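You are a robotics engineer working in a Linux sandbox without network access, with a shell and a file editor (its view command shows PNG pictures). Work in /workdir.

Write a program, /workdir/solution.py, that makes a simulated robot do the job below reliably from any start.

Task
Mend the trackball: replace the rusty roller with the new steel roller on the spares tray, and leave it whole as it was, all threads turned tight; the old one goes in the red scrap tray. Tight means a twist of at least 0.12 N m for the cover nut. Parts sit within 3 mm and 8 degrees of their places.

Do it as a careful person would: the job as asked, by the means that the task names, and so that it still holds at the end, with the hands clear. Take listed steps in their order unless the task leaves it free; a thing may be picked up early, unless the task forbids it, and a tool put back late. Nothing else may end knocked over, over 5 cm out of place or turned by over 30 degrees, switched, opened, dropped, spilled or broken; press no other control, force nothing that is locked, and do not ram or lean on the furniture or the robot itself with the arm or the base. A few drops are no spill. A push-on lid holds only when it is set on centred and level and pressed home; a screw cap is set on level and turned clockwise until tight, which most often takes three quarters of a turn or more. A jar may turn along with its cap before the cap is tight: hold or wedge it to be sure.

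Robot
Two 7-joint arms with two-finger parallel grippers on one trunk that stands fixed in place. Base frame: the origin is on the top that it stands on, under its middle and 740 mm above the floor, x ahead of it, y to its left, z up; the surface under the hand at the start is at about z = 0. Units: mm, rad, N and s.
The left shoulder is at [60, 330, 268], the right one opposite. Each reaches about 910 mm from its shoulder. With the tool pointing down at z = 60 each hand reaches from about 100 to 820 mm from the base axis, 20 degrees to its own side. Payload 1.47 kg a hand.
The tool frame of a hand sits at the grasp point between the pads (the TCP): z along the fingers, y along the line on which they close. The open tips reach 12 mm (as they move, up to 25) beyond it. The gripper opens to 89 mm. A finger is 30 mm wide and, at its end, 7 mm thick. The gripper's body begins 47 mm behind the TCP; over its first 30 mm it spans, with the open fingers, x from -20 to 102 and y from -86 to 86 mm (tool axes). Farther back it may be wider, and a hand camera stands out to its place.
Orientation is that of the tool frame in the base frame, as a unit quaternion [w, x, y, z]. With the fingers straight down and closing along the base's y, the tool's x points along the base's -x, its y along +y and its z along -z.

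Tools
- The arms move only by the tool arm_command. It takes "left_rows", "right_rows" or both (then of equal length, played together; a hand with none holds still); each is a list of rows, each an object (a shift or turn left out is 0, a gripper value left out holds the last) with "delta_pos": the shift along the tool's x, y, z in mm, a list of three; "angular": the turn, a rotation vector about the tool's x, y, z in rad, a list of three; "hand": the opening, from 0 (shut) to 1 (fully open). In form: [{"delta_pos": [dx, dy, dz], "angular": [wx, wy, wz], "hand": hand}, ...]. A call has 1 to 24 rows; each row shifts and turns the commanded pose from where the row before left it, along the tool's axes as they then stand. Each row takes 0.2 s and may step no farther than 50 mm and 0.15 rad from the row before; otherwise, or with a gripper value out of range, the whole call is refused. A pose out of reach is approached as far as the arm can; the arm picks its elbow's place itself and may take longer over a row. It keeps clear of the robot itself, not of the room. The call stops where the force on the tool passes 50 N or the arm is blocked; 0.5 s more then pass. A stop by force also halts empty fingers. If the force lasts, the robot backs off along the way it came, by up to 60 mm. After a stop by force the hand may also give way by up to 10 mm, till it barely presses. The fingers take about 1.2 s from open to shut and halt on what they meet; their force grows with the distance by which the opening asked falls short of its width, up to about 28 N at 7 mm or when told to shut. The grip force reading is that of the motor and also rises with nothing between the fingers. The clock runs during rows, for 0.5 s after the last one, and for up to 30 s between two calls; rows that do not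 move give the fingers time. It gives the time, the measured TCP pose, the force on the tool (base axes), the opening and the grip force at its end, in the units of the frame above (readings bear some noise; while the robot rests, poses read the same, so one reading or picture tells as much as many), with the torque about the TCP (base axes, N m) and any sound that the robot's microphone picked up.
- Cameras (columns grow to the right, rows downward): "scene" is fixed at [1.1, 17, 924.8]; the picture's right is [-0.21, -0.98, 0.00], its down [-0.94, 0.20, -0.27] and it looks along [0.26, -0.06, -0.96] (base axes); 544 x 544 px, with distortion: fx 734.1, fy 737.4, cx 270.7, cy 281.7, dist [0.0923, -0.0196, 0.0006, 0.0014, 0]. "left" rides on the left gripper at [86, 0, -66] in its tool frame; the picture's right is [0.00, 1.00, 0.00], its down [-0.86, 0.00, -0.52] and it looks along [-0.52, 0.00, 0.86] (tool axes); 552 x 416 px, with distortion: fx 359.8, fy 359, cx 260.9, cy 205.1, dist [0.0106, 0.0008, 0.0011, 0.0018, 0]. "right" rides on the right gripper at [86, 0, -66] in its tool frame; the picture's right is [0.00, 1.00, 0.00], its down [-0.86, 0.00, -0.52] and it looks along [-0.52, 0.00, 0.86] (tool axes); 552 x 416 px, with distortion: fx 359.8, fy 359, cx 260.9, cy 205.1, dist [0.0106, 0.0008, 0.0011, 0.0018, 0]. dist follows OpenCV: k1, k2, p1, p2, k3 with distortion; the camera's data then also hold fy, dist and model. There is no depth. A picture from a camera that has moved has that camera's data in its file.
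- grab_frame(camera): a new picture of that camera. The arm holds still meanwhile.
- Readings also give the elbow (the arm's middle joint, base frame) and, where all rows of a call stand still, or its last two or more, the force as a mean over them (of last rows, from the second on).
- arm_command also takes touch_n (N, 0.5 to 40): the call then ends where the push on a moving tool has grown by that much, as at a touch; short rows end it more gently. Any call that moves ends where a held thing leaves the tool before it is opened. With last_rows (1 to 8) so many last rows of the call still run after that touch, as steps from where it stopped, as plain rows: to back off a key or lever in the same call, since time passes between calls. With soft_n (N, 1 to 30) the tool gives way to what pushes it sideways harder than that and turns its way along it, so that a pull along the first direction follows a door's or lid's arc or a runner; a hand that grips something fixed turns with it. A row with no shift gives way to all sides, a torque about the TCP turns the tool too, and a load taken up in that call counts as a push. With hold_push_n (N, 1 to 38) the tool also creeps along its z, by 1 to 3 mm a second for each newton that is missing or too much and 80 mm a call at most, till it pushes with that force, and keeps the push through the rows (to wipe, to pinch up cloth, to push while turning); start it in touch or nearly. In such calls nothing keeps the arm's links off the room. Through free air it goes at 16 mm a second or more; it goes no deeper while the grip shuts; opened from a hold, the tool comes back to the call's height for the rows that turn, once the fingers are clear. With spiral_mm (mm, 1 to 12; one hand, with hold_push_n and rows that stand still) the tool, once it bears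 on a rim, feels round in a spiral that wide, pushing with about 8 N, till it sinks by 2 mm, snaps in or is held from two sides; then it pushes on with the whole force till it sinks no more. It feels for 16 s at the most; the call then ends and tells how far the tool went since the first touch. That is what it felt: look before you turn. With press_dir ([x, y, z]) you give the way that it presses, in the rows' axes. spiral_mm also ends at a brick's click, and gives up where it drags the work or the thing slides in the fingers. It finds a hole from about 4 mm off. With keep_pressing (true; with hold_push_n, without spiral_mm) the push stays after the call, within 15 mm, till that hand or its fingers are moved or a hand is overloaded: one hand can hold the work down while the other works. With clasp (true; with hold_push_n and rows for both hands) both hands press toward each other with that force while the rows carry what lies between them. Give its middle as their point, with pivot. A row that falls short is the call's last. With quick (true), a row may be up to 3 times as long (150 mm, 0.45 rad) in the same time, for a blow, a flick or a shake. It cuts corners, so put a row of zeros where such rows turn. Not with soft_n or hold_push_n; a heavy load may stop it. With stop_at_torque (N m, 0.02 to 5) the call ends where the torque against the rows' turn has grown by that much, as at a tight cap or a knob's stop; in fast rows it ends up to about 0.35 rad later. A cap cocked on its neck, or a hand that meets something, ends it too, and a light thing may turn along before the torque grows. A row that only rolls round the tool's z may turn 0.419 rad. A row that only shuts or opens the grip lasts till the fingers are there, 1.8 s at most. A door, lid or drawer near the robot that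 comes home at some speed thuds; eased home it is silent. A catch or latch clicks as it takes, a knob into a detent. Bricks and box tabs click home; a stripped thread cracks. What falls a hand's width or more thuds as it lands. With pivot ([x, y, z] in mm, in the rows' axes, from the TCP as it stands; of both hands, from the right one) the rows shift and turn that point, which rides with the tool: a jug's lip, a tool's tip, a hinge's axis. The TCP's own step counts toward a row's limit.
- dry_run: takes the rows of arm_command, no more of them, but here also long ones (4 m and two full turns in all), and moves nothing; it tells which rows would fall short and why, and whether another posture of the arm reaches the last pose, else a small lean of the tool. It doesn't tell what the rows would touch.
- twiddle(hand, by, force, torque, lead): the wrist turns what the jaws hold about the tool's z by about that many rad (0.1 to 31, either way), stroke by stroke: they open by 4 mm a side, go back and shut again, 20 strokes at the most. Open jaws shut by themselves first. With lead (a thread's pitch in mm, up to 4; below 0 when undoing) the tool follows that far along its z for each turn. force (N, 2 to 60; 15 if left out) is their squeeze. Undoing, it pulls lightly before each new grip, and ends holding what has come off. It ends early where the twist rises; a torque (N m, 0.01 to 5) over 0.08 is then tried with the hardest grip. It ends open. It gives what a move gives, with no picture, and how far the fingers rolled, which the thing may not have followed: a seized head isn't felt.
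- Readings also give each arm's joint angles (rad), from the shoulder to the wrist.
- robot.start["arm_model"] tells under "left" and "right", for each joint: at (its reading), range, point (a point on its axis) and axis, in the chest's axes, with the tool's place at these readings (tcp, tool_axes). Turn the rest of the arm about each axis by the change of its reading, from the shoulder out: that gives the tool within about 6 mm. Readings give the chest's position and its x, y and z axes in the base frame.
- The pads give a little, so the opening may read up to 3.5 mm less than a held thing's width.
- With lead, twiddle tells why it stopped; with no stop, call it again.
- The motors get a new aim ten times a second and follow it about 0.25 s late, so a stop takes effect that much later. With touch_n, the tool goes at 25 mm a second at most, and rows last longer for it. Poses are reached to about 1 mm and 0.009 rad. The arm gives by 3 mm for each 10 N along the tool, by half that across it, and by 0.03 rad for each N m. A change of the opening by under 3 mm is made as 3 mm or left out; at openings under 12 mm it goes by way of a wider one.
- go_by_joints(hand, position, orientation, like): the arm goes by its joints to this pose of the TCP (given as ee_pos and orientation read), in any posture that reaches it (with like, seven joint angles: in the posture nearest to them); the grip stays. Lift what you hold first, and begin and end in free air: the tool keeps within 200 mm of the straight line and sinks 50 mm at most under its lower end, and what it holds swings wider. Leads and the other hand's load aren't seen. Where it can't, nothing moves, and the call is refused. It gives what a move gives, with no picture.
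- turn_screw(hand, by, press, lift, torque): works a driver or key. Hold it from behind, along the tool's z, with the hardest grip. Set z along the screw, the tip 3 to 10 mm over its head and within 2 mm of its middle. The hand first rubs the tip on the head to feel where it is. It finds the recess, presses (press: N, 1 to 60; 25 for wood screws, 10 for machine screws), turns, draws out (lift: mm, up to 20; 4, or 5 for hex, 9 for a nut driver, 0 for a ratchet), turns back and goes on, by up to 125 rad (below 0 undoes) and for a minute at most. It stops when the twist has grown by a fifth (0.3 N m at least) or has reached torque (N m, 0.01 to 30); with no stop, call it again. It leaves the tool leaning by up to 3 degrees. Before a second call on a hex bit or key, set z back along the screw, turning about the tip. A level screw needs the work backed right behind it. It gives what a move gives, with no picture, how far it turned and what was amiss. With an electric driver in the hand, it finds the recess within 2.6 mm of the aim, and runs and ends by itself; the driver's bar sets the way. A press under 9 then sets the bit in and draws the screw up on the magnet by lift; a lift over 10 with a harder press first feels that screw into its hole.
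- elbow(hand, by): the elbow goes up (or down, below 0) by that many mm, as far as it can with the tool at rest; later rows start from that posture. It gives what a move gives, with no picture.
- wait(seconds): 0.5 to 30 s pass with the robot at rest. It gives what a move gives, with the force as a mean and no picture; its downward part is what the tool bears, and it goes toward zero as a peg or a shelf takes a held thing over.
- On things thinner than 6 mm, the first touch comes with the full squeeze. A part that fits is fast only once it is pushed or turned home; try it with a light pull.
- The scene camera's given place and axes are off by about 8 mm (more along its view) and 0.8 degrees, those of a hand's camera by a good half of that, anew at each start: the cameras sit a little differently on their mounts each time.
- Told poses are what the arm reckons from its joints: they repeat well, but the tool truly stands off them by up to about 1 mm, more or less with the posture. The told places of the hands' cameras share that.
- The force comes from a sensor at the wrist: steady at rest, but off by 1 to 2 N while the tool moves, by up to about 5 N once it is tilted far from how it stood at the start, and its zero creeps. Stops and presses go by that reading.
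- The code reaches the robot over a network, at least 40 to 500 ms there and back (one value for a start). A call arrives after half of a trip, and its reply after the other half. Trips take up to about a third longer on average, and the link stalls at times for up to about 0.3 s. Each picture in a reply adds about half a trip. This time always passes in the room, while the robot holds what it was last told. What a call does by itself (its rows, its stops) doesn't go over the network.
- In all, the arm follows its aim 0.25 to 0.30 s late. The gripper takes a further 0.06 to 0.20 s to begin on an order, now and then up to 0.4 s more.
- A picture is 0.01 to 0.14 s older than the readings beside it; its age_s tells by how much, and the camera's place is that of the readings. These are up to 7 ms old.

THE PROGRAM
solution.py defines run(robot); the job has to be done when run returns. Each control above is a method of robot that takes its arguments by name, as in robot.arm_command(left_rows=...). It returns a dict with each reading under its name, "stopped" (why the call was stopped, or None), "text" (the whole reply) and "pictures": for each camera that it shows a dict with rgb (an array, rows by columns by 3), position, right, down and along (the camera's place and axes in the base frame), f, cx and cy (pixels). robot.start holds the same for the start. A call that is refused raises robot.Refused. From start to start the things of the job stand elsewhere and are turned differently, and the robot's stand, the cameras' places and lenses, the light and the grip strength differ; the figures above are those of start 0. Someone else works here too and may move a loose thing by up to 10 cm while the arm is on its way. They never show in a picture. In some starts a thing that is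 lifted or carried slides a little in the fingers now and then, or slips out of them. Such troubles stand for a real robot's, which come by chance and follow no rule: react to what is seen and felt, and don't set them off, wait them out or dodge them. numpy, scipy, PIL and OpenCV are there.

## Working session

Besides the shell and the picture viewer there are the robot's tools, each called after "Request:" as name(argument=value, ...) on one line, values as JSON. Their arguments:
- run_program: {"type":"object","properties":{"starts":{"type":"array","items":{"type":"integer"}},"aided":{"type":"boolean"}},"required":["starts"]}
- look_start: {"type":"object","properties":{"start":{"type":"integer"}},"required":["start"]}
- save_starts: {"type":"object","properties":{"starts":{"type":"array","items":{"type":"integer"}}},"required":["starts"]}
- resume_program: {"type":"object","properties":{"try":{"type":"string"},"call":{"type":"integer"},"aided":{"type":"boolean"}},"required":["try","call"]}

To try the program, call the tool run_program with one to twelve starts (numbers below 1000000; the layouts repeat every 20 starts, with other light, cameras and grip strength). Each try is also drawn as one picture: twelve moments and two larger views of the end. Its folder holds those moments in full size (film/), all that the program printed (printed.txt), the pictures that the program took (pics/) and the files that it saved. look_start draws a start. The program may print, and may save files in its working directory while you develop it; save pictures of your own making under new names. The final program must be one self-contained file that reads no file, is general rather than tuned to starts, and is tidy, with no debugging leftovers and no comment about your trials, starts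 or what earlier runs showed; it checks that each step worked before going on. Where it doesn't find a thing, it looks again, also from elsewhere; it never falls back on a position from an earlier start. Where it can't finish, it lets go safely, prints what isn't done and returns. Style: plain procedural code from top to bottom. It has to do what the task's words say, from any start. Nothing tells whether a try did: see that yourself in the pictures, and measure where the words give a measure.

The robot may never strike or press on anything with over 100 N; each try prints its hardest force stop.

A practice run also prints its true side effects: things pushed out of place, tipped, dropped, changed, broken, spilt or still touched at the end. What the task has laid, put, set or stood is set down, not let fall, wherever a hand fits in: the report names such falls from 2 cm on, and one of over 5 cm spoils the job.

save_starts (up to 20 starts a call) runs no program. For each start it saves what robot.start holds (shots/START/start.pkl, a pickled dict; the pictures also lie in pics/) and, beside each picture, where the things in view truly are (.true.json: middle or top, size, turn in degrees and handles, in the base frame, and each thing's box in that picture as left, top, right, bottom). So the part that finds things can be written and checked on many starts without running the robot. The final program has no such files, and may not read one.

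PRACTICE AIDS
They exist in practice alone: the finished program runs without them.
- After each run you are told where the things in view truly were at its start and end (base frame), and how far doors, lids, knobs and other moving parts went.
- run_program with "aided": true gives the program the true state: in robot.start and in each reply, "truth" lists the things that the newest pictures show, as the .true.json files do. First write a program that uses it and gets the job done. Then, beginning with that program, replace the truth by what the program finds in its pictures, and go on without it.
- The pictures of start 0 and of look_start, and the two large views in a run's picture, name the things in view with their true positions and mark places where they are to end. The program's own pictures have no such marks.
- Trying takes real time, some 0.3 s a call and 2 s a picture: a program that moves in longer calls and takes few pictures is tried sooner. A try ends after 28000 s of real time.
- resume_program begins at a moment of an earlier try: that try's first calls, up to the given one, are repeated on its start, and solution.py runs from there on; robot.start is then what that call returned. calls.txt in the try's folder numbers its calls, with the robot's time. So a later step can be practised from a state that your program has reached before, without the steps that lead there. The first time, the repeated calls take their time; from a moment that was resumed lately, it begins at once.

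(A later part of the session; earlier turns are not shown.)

View /tmp/m.png

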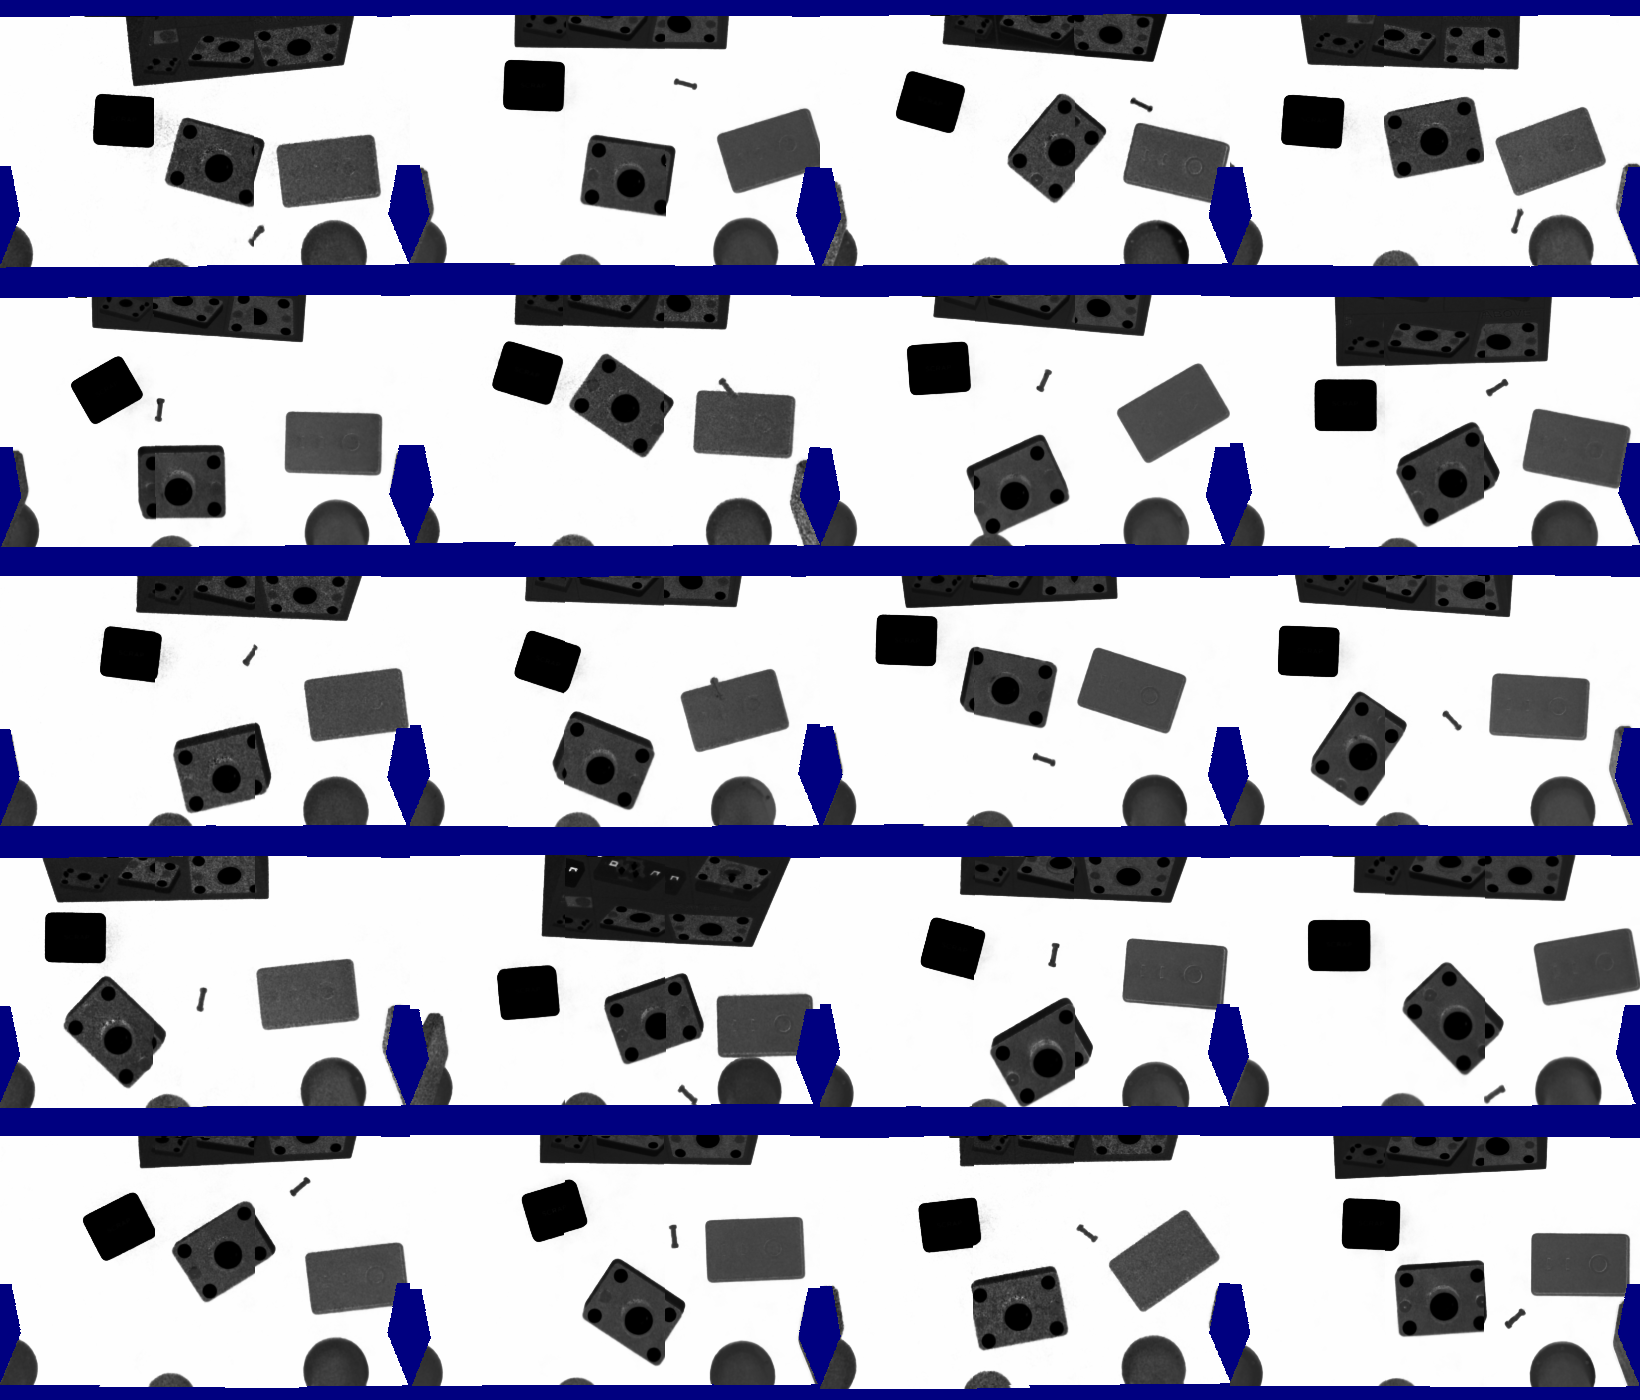

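```bash
cd /workdir && ls dev && cat dev/e14.py && cat dev/lib1.py | head -120 && cut -c1-220 runs/015_start3/log.txt | head -90
```

```text
cal.pkl
cal0.pkl
collect.py
data.py
e1.py
e10.py
e11.py
e12.py
e13.py
e14.py
e2.py
e3.py
e4.py
e5.py
e6.py
e7.py
e8.py
e9.py
fake.py
kin0.py
lib0.py
lib1.py
mont.py
mounts.pkl
mounts1.pkl
mounts2.pkl
ortho.py
start0lit.py
t1.py
t2.py
t3.py
t4.py
def roll(a, per=0.41, dz=0):
    n = int(np.ceil(abs(a) / per)); return [dict(angular=[0, 0, a / n], delta_pos=[0, 0, dz / n])] * n
def nuts(robot, near):
    r = robot.grab_frame(camera='right'); T = r['truth']
    n = min([t for t in T if t['name'] == 'cover nut'] or [None], key=lambda t: np.linalg.norm(np.array(t['centre']) - near) if t else 0)
    log('      nut', n and (n['centre'], n['yaw'], n['tilt']), [(t['centre'], t['yaw'], t['tilt']) for t in T if t['name'] == 'trackball case'], 'hand', round(np.degrees(np.arctan2(pose()[1][1, 0], pose()[1][0, 0]))))
    return n
def run(robot):
    note(robot.arm_command(right_rows=[{}])); S['aim'] = pose()
    c = np.array([226, -90.0, 44])
    for lim, per in [(0.15, 0.04), (0.2, 0.04), (0.25, 0.04), (0.3, 0.04), (0.2, 0.15), (0.3, 0.15), (0.45, 0.15), (0.3, 0.41)]:
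        move(robot, [c[0], c[1], 66], cam_to(130), step=20, hand=0.3); grip(robot, 0); nuts(robot, c)
        log('LIMIT', lim, per)
        r = command(robot, roll(0.95 if per < 0.1 else 1.6, per), 'tight', stop_at_torque=lim); nuts(robot, c)
        grip(robot, 0.3); S['aim'] = pose()
    for lim in (0.08, 0.12, 0.16, 0.2, 0.25, 0.3):
        move(robot, [c[0], c[1], 66], cam_to(100), step=20, hand=0.3); grip(robot, 0); nuts(robot, c)
        log('UNDO', lim)
        r = command(robot, roll(-0.95, 0.04), 'undo', stop_at_torque=lim); nuts(robot, c)
        grip(robot, 0.3); S['aim'] = pose()
        if not r['stopped']: break
    move(robot, [c[0], c[1], 100]); c = np.array([329, -177, 44.]); move(robot, [c[0], c[1], 100], cam_to(100))
    for lim in (0.06, 0.09, 0.12, 0.16, 0.2, 0.25, 0.3):
        move(robot, [c[0], c[1], 66], cam_to(100), step=20, hand=0.3); grip(robot, 0); nuts(robot, c)
        log('UNDO original', lim)
        r = command(robot, roll(-0.95, 0.04), 'undo', stop_at_torque=lim); nuts(robot, c)
        grip(robot, 0.3); S['aim'] = pose()
        if not r['stopped']: break
    move(robot, [c[0], c[1], 66], cam_to(130), step=20, hand=0.3)
    r = note(robot.twiddle(hand='right', by=3, force=28, torque=0.2, lead=1.0)); log(r['text'][-600:]); nuts(robot, c)
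import numpy as np, cv2, pickle
from scipy.spatial.transform import Rotation as Rot
np.set_printoptions(precision=3, suppress=True, linewidth=200)
S = {}
def log(*a):
    with open('log.txt', 'a') as f: print(*a, file=f)
def note(r):
    S['r'] = r
    return r
def pose(h='right'):
    r = S['r']; q = r[h + '_orientation']
    return np.array(r[h + '_ee_pos'], float), Rot.from_quat([q[1], q[2], q[3], q[0]]).as_matrix()
def down(yaw, pitch=0.0):
    R = np.array([[-1., 0, 0], [0, 1, 0], [0, 0, -1]])
    return Rot.from_euler('z', yaw, degrees=True).as_matrix() @ R @ Rot.from_euler('y', pitch, degrees=True).as_matrix()
def state(tag):
    r = S['r']; p, R = pose(); a, A = S['aim']
    log(f"{r['time_s']:.1f} {tag}: p {p} aim-p {(a - p).round(1)} {(1000 * Rot.from_matrix(A @ R.T).as_rotvec()).round()} F {r['right_wrist_force']} T {r['right_wrist_torque']} gap {r['right_finger_gap']} {r['right_finger_force']}", (r['stopped'] or '')[:70], [l for l in r['text'].split('\n') if 'sound' in l or 'heard' in l or 'felt' in l or 'spiral' in l] or '')
def command(robot, rows, tag='', **kw):
    for i in range(0, len(rows), 24):
        r = note(robot.arm_command(right_rows=rows[i:i + 24], **kw))
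        p, R = S['aim']
        for row in rows[i:i + 24]:
            p = p + R @ np.array(row.get('delta_pos', [0, 0, 0.])); R = R @ Rot.from_rotvec(row.get('angular', [0, 0, 0.])).as_matrix()
        S['aim'] = pose() if r['stopped'] or 'hold_push_n' in kw else (p, R)
        if r['stopped']: break
    state(tag)
    return r
def rows_to(p0, R0, p1, R1, step=45., turn=0.14, hand=None):
    w = Rot.from_matrix(R0.T @ R1).as_rotvec()
    n = int(max(1, np.ceil(np.linalg.norm(p1 - p0) / step), np.ceil(np.linalg.norm(w) / turn)))
    rows = []
    for i in range(n):
        Ri = R0 @ Rot.from_rotvec(w * i / n).as_matrix()
        row = dict(delta_pos=(Ri.T @ (p1 - p0) / n).tolist(), angular=(w / n).tolist())
        if hand is not None: row['hand'] = hand
        rows.append(row)
    return rows
def move(robot, p, R=None, step=45., hand=None, **kw):
    p0, R0 = S['aim']
    return command(robot, rows_to(p0, R0, np.array(p, float), R0 if R is None else R, step, hand=hand), 'move', **kw)
def settle(robot, p, R, n=3, tol=0.25):
    for _ in range(n):
        q, Q = pose(); a, A = S['aim']
        if np.linalg.norm(p - q) < tol: break
        command(robot, rows_to(a, A, a + p - q, R @ Q.T @ A), 'settle')
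def grip(robot, v):
    return command(robot, [dict(hand=v)], 'grip')
def snap(robot, name, c='right'):
    r = robot.grab_frame(camera=c)
    pickle.dump(dict(pic=r['pictures'][c], truth=r.get('truth'), pose=pose(), r={k: v for k, v in S['r'].items() if k not in ('pictures', 'truth')}), open(name + '.pkl', 'wb'))
    cv2.imwrite(name + '.png', r['pictures'][c]['rgb'][..., ::-1])
    for t in r.get('truth', []): S.setdefault('T', {})
    S['truth'] = r.get('truth', [])
    return r
def tlog(*names):
    log('    TRUTH', [(t['name'], t.get('centre'), t['yaw'], t.get('tilt')) for t in S['truth'] if any(n in t['name'] for n in names)])
def truth(r, n):
    return [t for t in r['truth'] if t['name'] == n]
1.9 joints: p [ 417.1 -200.5  301.7] aim-p [0. 0. 0.] [0. 0. 0.] F [0.0, 0.1, 0.0] T [-0.01, 0.0, 0.0] gap 88.9 0.0  
5.7 joints: p [336.9 -96.1 308.9] aim-p [-0.2 -0.6  0.3] [2. 1. 3.] F [0.0, -0.1, 0.2] T [0.01, 0.0, 0.0] gap 88.9 0.1  
7.3 move: p [284.5 -74.1 172.3] aim-p [ 0.5  0.1 -0.3] [ 6.  1. -3.] F [0.1, -0.1, 0.3] T [0.0, 0.03, 0.0] gap 88.9 0.1  
9.9 move: p [270.5  -7.2 129.8] aim-p [0.5 0.2 0.2] [1. 2. 0.] F [-0.2, 0.0, 0.3] T [0.0, -0.02, 0.0] gap 29.6 0.0  
13.3 move: p [270.8  -7.  130.3] aim-p [ 0.2  0.  -0.3] [-2. -2. -2.] F [-0.2, -0.2, 0.3] T [0.03, -0.02, 0.0] gap 29.6 0.0  
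15.0 move: p [270.5  -7.1  65.5] aim-p [0.5 0.1 0.5] [ 0. -4. -4.] F [-0.2, -0.1, 0.2] T [0.0, -0.01, -0.01] gap 29.6 0.1  
16.5 grip: p [270.5  -7.1  65.9] aim-p [0.5 0.1 0.1] [ 0. -2. -4.] F [0.1, 0.0, 0.5] T [-0.08, 0.01, 0.01] gap 19.8 20.9  
20.2 undo0: p [270.8  -7.6  67.6] aim-p [0.2 0.6 2. ] [-3.  4.  1.] F [0.6, -0.2, -3.9] T [0.14, -0.02, 0.01] gap 18.2 21.0  
      mean [0.65, 0.28, -3.79]
23.4 back: p [271.1  -6.7  67.1] aim-p [-0.1 -0.3 -0.5] [ 0. -0.  2.] F [-0.2, 0.1, 0.0] T [-0.02, -0.02, 0.0] gap 27.0 0.0  
25.1 grip: p [271.1  -7.2  67. ] aim-p [-0.1  0.2 -0.4] [ 2. -2. -2.] F [0.1, -1.7, 0.3] T [-0.11, 0.0, -0.02] gap 20.1 21.0  
28.8 undo1: p [270.7  -7.4  68.7] aim-p [0.3 0.4 1.4] [-1. -4.  1.] F [-0.4, -1.1, -6.8] T [0.03, 0.09, -0.01] gap 20.1 20.5  
      mean [-0.76, -0.37, -6.51]
32.2 back: p [270.9  -7.   67.8] aim-p [ 0.1 -0.  -0.7] [ 4. -0.  4.] F [0.0, 0.2, 0.1] T [-0.03, 0.0, -0.01] gap 27.4 0.1  
33.7 grip: p [271.   -6.9  67.8] aim-p [-0.  -0.1 -0.7] [ 2. -0. -0.] F [0.0, 0.7, 0.3] T [-0.01, 0.02, -0.02] gap 18.6 20.6  
37.4 undo2: p [270.3  -7.8  69.1] aim-p [0.7 0.8 1.6] [ 1. -6. -1.] F [-0.9, -0.3, -5.4] T [0.06, 0.02, -0.02] gap 18.6 21.3  
      mean [-0.4, 0.46, -5.01]
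40.8 back: p [270.7  -7.1  68.7] aim-p [ 0.3  0.1 -1. ] [-0.  2.  4.] F [-0.3, 0.3, 0.1] T [-0.04, -0.04, 0.0] gap 27.0 0.0  
42.3 grip: p [270.6  -7.1  68.7] aim-p [ 0.4  0.1 -1. ] [-0.  2.  2.] F [0.1, -0.3, 0.0] T [-0.02, 0.02, -0.01] gap 20.1 20.9  
46.0 undo3: p [270.6  -7.6  70.2] aim-p [0.4 0.6 1. ] [-2. -0. -1.] F [-0.5, 0.0, -6.6] T [0.04, 0.0, 0.01] gap 20.1 20.7  
      mean [-0.06, 0.59, -6.33]
49.2 back: p [271.3  -6.8  69.7] aim-p [-0.3 -0.2 -1.5] [-2.  4.  8.] F [-0.2, 0.3, 0.1] T [-0.05, -0.02, 0.0] gap 27.4 0.1  
50.9 grip: p [271.3  -6.8  69.7] aim-p [-0.3 -0.2 -1.5] [-2.  4.  4.] F [-0.1, 0.0, 0.0] T [-0.06, 0.0, -0.02] gap 19.4 21.0  
54.6 undo4: p [270.6  -7.4  71. ] aim-p [0.4 0.4 0.8] [-0.  0. -3.] F [0.6, -0.2, -6.6] T [0.04, 0.03, -0.01] gap 18.6 21.7  
      mean [0.39, 0.25, -6.21]
57.8 back: p [271.1  -7.4  70.4] aim-p [-0.1  0.4 -1.6] [-0. -0. -0.] F [0.0, 0.0, 0.0] T [0.0, 0.01, -0.01] gap 27.0 0.1  
59.3 grip: p [271.1  -7.2  70.4] aim-p [-0.1  0.2 -1.6] [-0.  0. -4.] F [-0.1, 0.6, -0.1] T [0.01, -0.02, 0.0] gap 20.1 21.1  
63.0 undo5: p [271.2  -7.2  71.8] aim-p [-0.2  0.2  0.5] [ 1. -4.  3.] F [-0.8, -0.9, -6.5] T [0.03, 0.02, 0.0] gap 20.1 20.7  
      mean [-0.88, -0.46, -6.44]
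66.3 back: p [270.9  -6.8  70.9] aim-p [ 0.1 -0.2 -1.6] [ 4. -0.  4.] F [-0.2, -0.2, 0.1] T [0.03, -0.03, -0.02] gap 27.4 0.0  
67.8 grip: p [270.9  -6.7  70.9] aim-p [ 0.1 -0.3 -1.6] [ 4. -0. -0.] F [-0.3, 0.4, 0.1] T [0.0, -0.03, -0.03] gap 19.4 20.4  
71.5 undo6: p [270.9  -7.3  73.4] aim-p [ 0.1  0.3 -0.5] [ 1. -6.  3.] F [-0.9, -0.9, -6.2] T [0.03, 0.04, -0.03] gap 19.4 20.4  
      mean [-0.66, -0.19, -3.57]
74.7 back: p [271.3  -6.8  72.1] aim-p [-0.3 -0.2 -2.2] [ 4. -0.  6.] F [-0.1, 0.0, 0.1] T [-0.01, -0.01, -0.01] gap 25.8 0.1  
76.2 grip: p [271.3  -6.6  72.1] aim-p [-0.3 -0.4 -2.2] [ 4. -0.  2.] F [-0.1, 0.6, 0.0] T [0.0, -0.01, 0.0] gap 20.1 21.6  
79.9 undo7: p [270.3  -7.3  73.6] aim-p [ 0.7  0.3 -0.2] [-4. -3. -3.] F [-0.3, 0.0, -6.6] T [0.03, -0.02, 0.01] gap 20.1 20.5  
      mean [0.14, 0.54, -6.12]
83.5 back: p [271.2  -7.2  72.9] aim-p [-0.2  0.2 -2.5] [ 2. -0. -2.] F [-0.2, 0.1, 0.2] T [-0.01, -0.01, -0.01] gap 27.4 0.0  
85.0 grip: p [271.3  -6.8  72.9] aim-p [-0.3 -0.2 -2.5] [-0. -0. -0.] F [-0.3, 1.6, 0.1] T [0.0, -0.03, -0.02] gap 19.4 21.3  
88.8 undo8: p [270.6  -7.3  74.6] aim-p [ 0.4  0.3 -0.6] [-0.  0. -1.] F [-0.3, -0.4, -5.1] T [0.04, 0.03, -0.03] gap 19.4 20.4  
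      mean [0.05, 0.13, -4.91]
      nut ([271.0, -7.0, 50.0], -76.0, 0) [([285.0, -74.0, 22.0], -78.0, 0)]
92.7 back: p [271.2  -7.   73.7] aim-p [-0.2 -0.  -2.7] [-2.  2. -0.] F [-0.2, -0.1, 0.3] T [0.01, -0.02, -0.01] gap 26.2 0.1  
94.2 grip: p [271.2  -6.9  73.7] aim-p [-0.2 -0.1 -2.7] [-4.  2. -0.] F [-0.3, 0.2, 0.1] T [0.04, -0.03, -0.01] gap 20.1 20.8  
97.8 undo9: p [270.8  -7.3  78.2] aim-p [ 0.2  0.3 -3.6] [4. 1. 3.] F [-0.1, -0.1, 0.1] T [0.01, 0.0, -0.01] gap 20.1 21.0  
      mean [-0.06, -0.17, -0.05]
      nut ([271.0, -7.0, 53.0], 128.0, 0) [([285.0, -74.0, 22.0], -78.0, 0)]
99.6 move: p [270.8  -7.2  93.5] aim-p [ 0.2  0.2 -3.5] [4. 1. 3.] F [0.1, 0.0, -0.4] T [-0.01, 0.03, -0.01] gap 20.1 20.8  
      nut ([271.0, -8.0, 69.0], 128.0, 0) [([285.0, -74.0, 22.0], -78.0, 0)]
VARIANT 2.6
101.8 move: p [273.3  -7.   79.4] aim-p [ 0.3  0.  -3.4] [4. 1. 3.] F [0.0, 0.0, -0.3] T [0.01, 0.02, 0.0] gap 20.1 21.2  
104.0 move: p [272.9  -6.7  74. ] aim-p [0. 0. 0.] [0. 0. 0.] F [-0.3, 0.8, -0.3] T [-0.02, -0.01, 0.0] gap 20.1 21.1 stopped in row 7 (right hand): the force on the tool changed by as muc 
      nut ([273.0, -7.0, 49.0], 126.0, 0) [([286.0, -74.0, 22.0], -79.0, 0)]
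106.1 press: p [272.9  -6.7  74. ] aim-p [0. 0. 0.] [0. 0. 0.] F [-2.2, 1.4, 2.7] T [-0.02, 0.05, -0.01] gap 20.1 21.0  
      nut ([273.0, -7.0, 49.0], 126.0, 0) [([286.0, -74.0, 22.0], -79.0, 0)]
109.6 turn0: p [272.7  -7.   73.6] aim-p [0. 0. 0.] [0. 0. 0.] F [-0.4, 0.3, 0.3] T [-0.02, 0.06, 0.0] gap 20.1 20.9 stopped in row 8 (right hand): the torque grew by the amount asked; th 
      nut ([273.0, -7.0, 49.0], -14.0, 0) [([286.0, -74.0, 22.0], -79.0, 0)]
111.7 tight0: p [272.7  -7.   73.6] aim-p [0. 0. 0.] [-1.  2. -1.] F [-0.2, 0.0, 0.4] T [0.0, -0.01, 0.0] gap 20.1 20.9  
      nut ([273.0, -7.0, 49.0], -19.0, 0) [([286.0, -74.0, 22.0], -79.0, 0)]
113.9 tight1: p [272.7  -7.   73.6] aim-p [0. 0. 0.] [-1.  2.  4.] F [0.0, 0.1, 0.3] T [-0.04, 0.02, 0.01] gap 20.1 20.5  
      nut ([273.0, -7.0, 49.0], -24.0, 0) [([286.0, -74.0, 22.0], -79.0, 0)]
116.0 tight2: p [272.7  -7.   73.6] aim-p [0. 0. 0.] [-1.  2.  2.] F [-0.1, 0.0, 0.4] T [-0.02, 0.0, 0.01] gap 20.1 21.1  
      nut ([273.0, -7.0, 49.0], -28.0, 0) [([286.0, -74.0, 22.0], -79.0, 0)]
118.2 tight3: p [272.6  -7.   73.5] aim-p [0.1 0.  0.1] [-1.  2. -2.] F [-0.2, -0.1, 0.5] T [0.0, -0.02, 0.02] gap 20.1 21.2  
      nut ([273.0, -7.0, 49.0], -33.0, 0) [([286.0, -74.0, 22.0], -79.0, 0)]
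120.4 tight4: p [272.6  -7.   73.5] aim-p [0.1 0.  0.1] [-3.  2.  5.] F [0.0, 0.0, 0.4] T [-0.01, 0.02, 0.01] gap 20.1 21.1  
      nut ([273.0, -7.0, 49.0], -38.0, 0) [([286.0, -74.0, 22.0], -79.0, 0)]
122.5 tight5: p [272.6  -7.   73.5] aim-p [0.1 0.  0.1] [-3.  2.  2.] F [-0.3, 0.0, 0.4] T [-0.02, -0.03, 0.01] gap 20.1 20.4  
      nut ([273.0, -7.0, 49.0], -42.0, 0) [([286.0, -74.0, 22.0], -79.0, 0)]
124.6 tight6: p [272.6  -7.   73.5] aim-p [0.1 0.  0.1] [-3.  2.  1.] F [-0.1, 0.0, 0.3] T [0.0, -0.01, 0.0] gap 20.1 20.9  
      nut ([273.0, -7.0, 49.0], -47.0, 0) [([286.0, -74.0, 22.0], -79.0, 0)]
126.3 grip: p [272.6  -7.   73.5] aim-p [0.1 0.  0.1] [-3.  2.  1.] F [-0.1, 0.0, 0.5] T [0.01, -0.01, 0.0] gap 27.4 0.0  
127.4 move: p [270.6  -6.9 100. ] aim-p [ 0.4 -0.1  0. ] [-3.  2.  1.] F [-0.1, 0.1, 0.0] T [0.0, -0.02, -0.01] gap 27.0 0.0  
```

```bash
cd /workdir && grep -v "move:\|grip:" runs/016_start2/log.txt | sed 's/aim-p.*F \[/F [/' | cut -c1-200 | head -70; grep -n "turn[0-9]*:\|nut (" runs/015_start2/log.txt | sed 's/aim-p.*F \[/F [/' | cut -c1-170 | tail -32
```

```text
      nut ([226.0, -90.0, 44.0], 86.0, 0) [([278.0, -134.0, 22.0], -40.0, 0)] hand 130
LIMIT 0.15 0.04
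221.7 tight: p [225.6 -90.6  65.4] F [0.4, -0.6, 0.3] T [0.05, 0.08, -0.05] gap 18.9 19.9 stopped in row 2 (right hand): the torque grew by the amount asked; th 
      nut ([226.0, -90.0, 44.0], 86.0, 0) [([278.0, -134.0, 22.0], -40.0, 0)] hand 130
      nut ([226.0, -90.0, 44.0], 86.0, 0) [([278.0, -134.0, 22.0], -40.0, 0)] hand 130
LIMIT 0.2 0.04
227.4 tight: p [225.3 -90.7  66.2] F [0.0, -1.0, 0.8] T [0.01, 0.07, -0.02] gap 18.9 20.5 stopped in row 3 (right hand): the torque grew by the amount asked; th 
      nut ([226.0, -90.0, 44.0], 86.0, 0) [([278.0, -134.0, 22.0], -40.0, 0)] hand 129
      nut ([226.0, -90.0, 44.0], 86.0, 0) [([278.0, -134.0, 22.0], -40.0, 0)] hand 130
LIMIT 0.25 0.04
238.2 tight: p [226.  -89.1  65.5] F [0.6, -1.1, 0.8] T [0.09, 0.05, 0.04] gap 18.9 19.7 stopped in row 22 (right hand): the torque grew by the amount asked; t 
      nut ([227.0, -90.0, 44.0], 85.0, 0) [([279.0, -134.0, 22.0], -40.0, 0)] hand 82
      nut ([227.0, -90.0, 44.0], 85.0, 0) [([279.0, -134.0, 22.0], -40.0, 0)] hand 130
LIMIT 0.3 0.04
250.6 tight: p [226.1 -89.7  65.6] F [1.0, -0.5, 0.7] T [0.09, 0.07, 0.11] gap 19.5 20.1  
      nut ([227.0, -90.0, 44.0], 85.0, 0) [([279.0, -134.0, 22.0], -40.0, 0)] hand 76
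      nut ([227.0, -90.0, 44.0], 85.0, 0) [([279.0, -134.0, 22.0], -40.0, 0)] hand 130
LIMIT 0.2 0.15
257.4 tight: p [225.3 -89.7  65.5] F [0.3, -0.4, 0.3] T [0.1, -0.01, 0.04] gap 18.9 20.0 stopped in row 2 (right hand): the torque grew by the amount asked; th 
      nut ([227.0, -90.0, 44.0], 85.0, 0) [([279.0, -134.0, 22.0], -40.0, 0)] hand 128
      nut ([227.0, -90.0, 44.0], 85.0, 0) [([279.0, -134.0, 22.0], -40.0, 0)] hand 130
LIMIT 0.3 0.15
266.2 tight: p [226.1 -90.4  65.6] F [0.5, -0.4, 0.3] T [0.04, 0.01, 0.14] gap 18.2 20.0  
      nut ([227.0, -90.0, 44.0], 84.0, 0) [([279.0, -134.0, 22.0], -40.0, 0)] hand 39
      nut ([227.0, -90.0, 44.0], 84.0, 0) [([279.0, -134.0, 22.0], -40.0, 0)] hand 130
LIMIT 0.45 0.15
278.2 tight: p [225.8 -90.4  65.6] F [-2.9, -2.0, 0.3] T [0.05, 0.06, 0.12] gap 18.2 20.2  
      nut ([227.0, -90.0, 44.0], 84.0, 0) [([279.0, -134.0, 22.0], -40.0, 0)] hand 39
      nut ([227.0, -90.0, 44.0], 84.0, 0) [([279.0, -134.0, 22.0], -40.0, 0)] hand 130
LIMIT 0.3 0.41
287.9 tight: p [225.4 -90.7  65.9] F [1.3, -2.2, 0.9] T [0.05, 0.05, 0.05] gap 18.2 20.0  
      nut ([227.0, -90.0, 44.0], 84.0, 0) [([279.0, -134.0, 22.0], -40.0, 0)] hand 39
      nut ([227.0, -90.0, 44.0], 84.0, 0) [([278.0, -134.0, 22.0], -40.0, 0)] hand 100
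UNDO 0.08
295.0 undo: p [225.5 -90.2  65.8] F [1.6, 0.0, 0.3] T [0.06, 0.14, 0.04] gap 19.8 20.0 stopped in row 2 (right hand): the torque grew by the amount asked; th 
      nut ([227.0, -90.0, 44.0], 84.0, 0) [([278.0, -134.0, 22.0], -40.0, 0)] hand 101
      nut ([227.0, -90.0, 44.0], 84.0, 0) [([278.0, -134.0, 22.0], -40.0, 0)] hand 100
UNDO 0.12
301.0 undo: p [225.6 -90.3  65.7] F [1.2, -0.1, 0.3] T [0.05, 0.13, 0.08] gap 19.8 20.1 stopped in row 3 (right hand): the torque grew by the amount asked; th 
      nut ([227.0, -90.0, 44.0], 84.0, 0) [([278.0, -134.0, 22.0], -40.0, 0)] hand 103
      nut ([227.0, -90.0, 44.0], 84.0, 0) [([278.0, -134.0, 22.0], -40.0, 0)] hand 100
UNDO 0.16
309.8 undo: p [225.6 -90.4  65.6] F [0.7, -0.4, 0.3] T [0.11, 0.11, 0.02] gap 18.9 20.2 stopped in row 16 (right hand): the torque grew by the amount asked; t 
      nut ([227.0, -90.0, 44.0], 86.0, 0) [([278.0, -134.0, 22.0], -40.0, 0)] hand 133
      nut ([227.0, -90.0, 44.0], 86.0, 0) [([278.0, -134.0, 22.0], -40.0, 0)] hand 100
UNDO 0.2
321.7 undo: p [225.7 -90.5  65.8] F [0.8, -0.3, 0.7] T [-0.05, 0.09, 0.0] gap 18.9 19.7  
      nut ([227.0, -90.0, 44.0], 107.0, 0) [([278.0, -134.0, 22.0], -40.0, 0)] hand 155
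      nut ([330.0, -178.0, 44.0], -40.0, 0) [([278.0, -134.0, 22.0], -40.0, 0)] hand 100
UNDO original 0.06
335.9 undo: p [ 328.4 -177.3   65.9] F [-1.7, -2.9, 3.0] T [-0.09, 0.21, -0.02] gap 18.2 20.5  
      nut ([330.0, -178.0, 44.0], 19.0, 0) [([278.0, -134.0, 22.0], -40.0, 0)] hand 155
_finger_force: 0.1
left_joint angles: [0.038, -0.503, -0.023, 1.803, -0.012, 1.84, -2.484]
left_elbow: [-35.0, 335.1, 549.9]
right_ee_pos: [328.6, -176.9, 64.9]
right_orientation: [0.001, 0.893, -0.45, 0.0]
right_wrist_force: [0.8, -0.5, 0.3]
right_mean force: [0.79, -0.22, 0.46]
right_wrist_torque: [0.06, 0.1, 0.0]
right_finger_gap: 30.7
right_finger_force: 0.0
right_joint angles: [0.178, -0.22, 0.37, 2.806, 0.148, 0.548, 1.346]
right_elbow: [41.0, -314.0, 564.9]
chest position: [0.0, -0.2, 268.0]
chest axes: [[1.0, 0.0, 0.0], [0.0, 1.0, 0.0], [0.0, 0.0, 1.0]]
fingers rolled: 3.002
strokes: 4
      nut ([330.0, -178.0, 44.0], -54.0, 0) [([278.0, -134.0, 22.0], -40.0, 0)] hand -53
42:      nut ([227.0, -90.0, 50.0], -27.0, 0) [([278.0, -134.0, 23.0], -40.0, 0)]
47:      nut ([227.0, -90.0, 53.0], 174.0, 1) [([278.0, -133.0, 22.0], -40.0, 0)]
49:      nut ([227.0, -90.0, 68.0], 174.0, 1) [([278.0, -133.0, 22.0], -40.0, 0)]
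53:      nut ([227.0, -89.0, 49.0], 171.0, 0) [([278.0, -134.0, 22.0], -40.0, 0)]
55:      nut ([227.0, -89.0, 49.0], 171.0, 0) [([278.0, -134.0, 22.0], -40.0, 0)]
56:106.7 turn0: p [226.  -89.7  73.7] F [-0.9, -1.5, 3.5] T [0.06, 0.09, 0.0] gap 19.8 20.1  
57:      nut ([227.0, -89.0, 49.0], -29.0, 0) [([278.0, -134.0, 22.0], -40.0, 0)]
64:118.7 turn1: p [225. -90.  72.] F [-3.7, 1.3, 1.4] T [0.09, 0.1, 0.0] gap 18.2 20.0  
65:      nut ([226.0, -90.0, 48.0], 135.0, 0) [([278.0, -134.0, 22.0], -40.0, 0)]
72:131.7 turn2: p [226.6 -90.6  70.6] F [0.0, -1.2, 0.4] T [0.09, 0.1, -0.03] gap 18.2 20.4  
73:      nut ([226.0, -90.0, 48.0], -46.0, 0) [([278.0, -134.0, 22.0], -40.0, 0)]
77:140.6 turn3: p [226.8 -90.7  70.2] F [-1.1, -1.3, 2.2] T [0.05, 0.17, -0.03] gap 18.9 19.5  
78:      nut ([226.0, -90.0, 47.0], 133.0, 0) [([278.0, -134.0, 22.0], -40.0, 0)]
82:149.9 turn4: p [224.5 -90.6  68.9] F [-7.3, 0.0, 3.3] T [0.04, 0.24, -0.01] gap 19.8 19.5  
83:      nut ([226.0, -90.0, 47.0], -64.0, 0) [([278.0, -134.0, 22.0], -40.0, 0)]
87:159.0 turn5: p [224.7 -90.6  68. ] F [-5.1, -1.0, 2.8] T [-0.03, 0.26, 0.0] gap 18.2 19.4  
88:      nut ([226.0, -90.0, 46.0], 91.0, 0) [([278.0, -134.0, 22.0], -40.0, 0)]
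92:168.0 turn6: p [225.3 -90.6  67. ] F [-4.6, -0.8, 3.5] T [0.01, 0.21, -0.03] gap 19.5 20.2  
93:      nut ([226.0, -90.0, 45.0], -99.0, 0) [([278.0, -134.0, 22.0], -40.0, 0)]
97:176.9 turn7: p [224.7 -90.5  66.2] F [-6.3, -0.1, 3.0] T [0.12, 0.2, -0.01] gap 19.8 19.9  
98:      nut ([226.0, -90.0, 45.0], 73.0, 0) [([278.0, -134.0, 22.0], -40.0, 0)]
102:186.2 turn8: p [225.2 -90.6  65.3] F [-5.4, -1.2, 2.6] T [0.11, 0.23, 0.01] gap 18.9 19.6  
103:      nut ([226.0, -90.0, 44.0], -134.0, 0) [([278.0, -134.0, 22.0], -40.0, 0)]
107:195.5 turn9: p [226.5 -89.6  64.6] F [1.0, -0.5, 0.4] T [0.05, 0.05, -0.12] gap 18.2 20.2 stopped in row 8 (right hand): the torque grew by the amount asked; th 
108:      nut ([226.0, -90.0, 44.0], 94.0, 0) [([278.0, -134.0, 22.0], -40.0, 0)]
110:      nut ([226.0, -90.0, 44.0], 91.0, 0) [([278.0, -134.0, 22.0], -40.0, 0)]
112:      nut ([226.0, -90.0, 44.0], 88.0, 0) [([278.0, -134.0, 22.0], -40.0, 0)]
114:      nut ([226.0, -90.0, 44.0], 86.0, 0) [([278.0, -134.0, 22.0], -40.0, 0)]
116:      nut ([226.0, -90.0, 44.0], 86.0, 0) [([278.0, -134.0, 22.0], -40.0, 0)]
118:      nut ([226.0, -90.0, 44.0], 86.0, 0) [([278.0, -134.0, 22.0], -40.0, 0)]
120:      nut ([226.0, -90.0, 44.0], 86.0, 0) [([278.0, -134.0, 22.0], -40.0, 0)]
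122:      nut ([226.0, -90.0, 44.0], 86.0, 0) [([278.0, -134.0, 22.0], -40.0, 0)]
```

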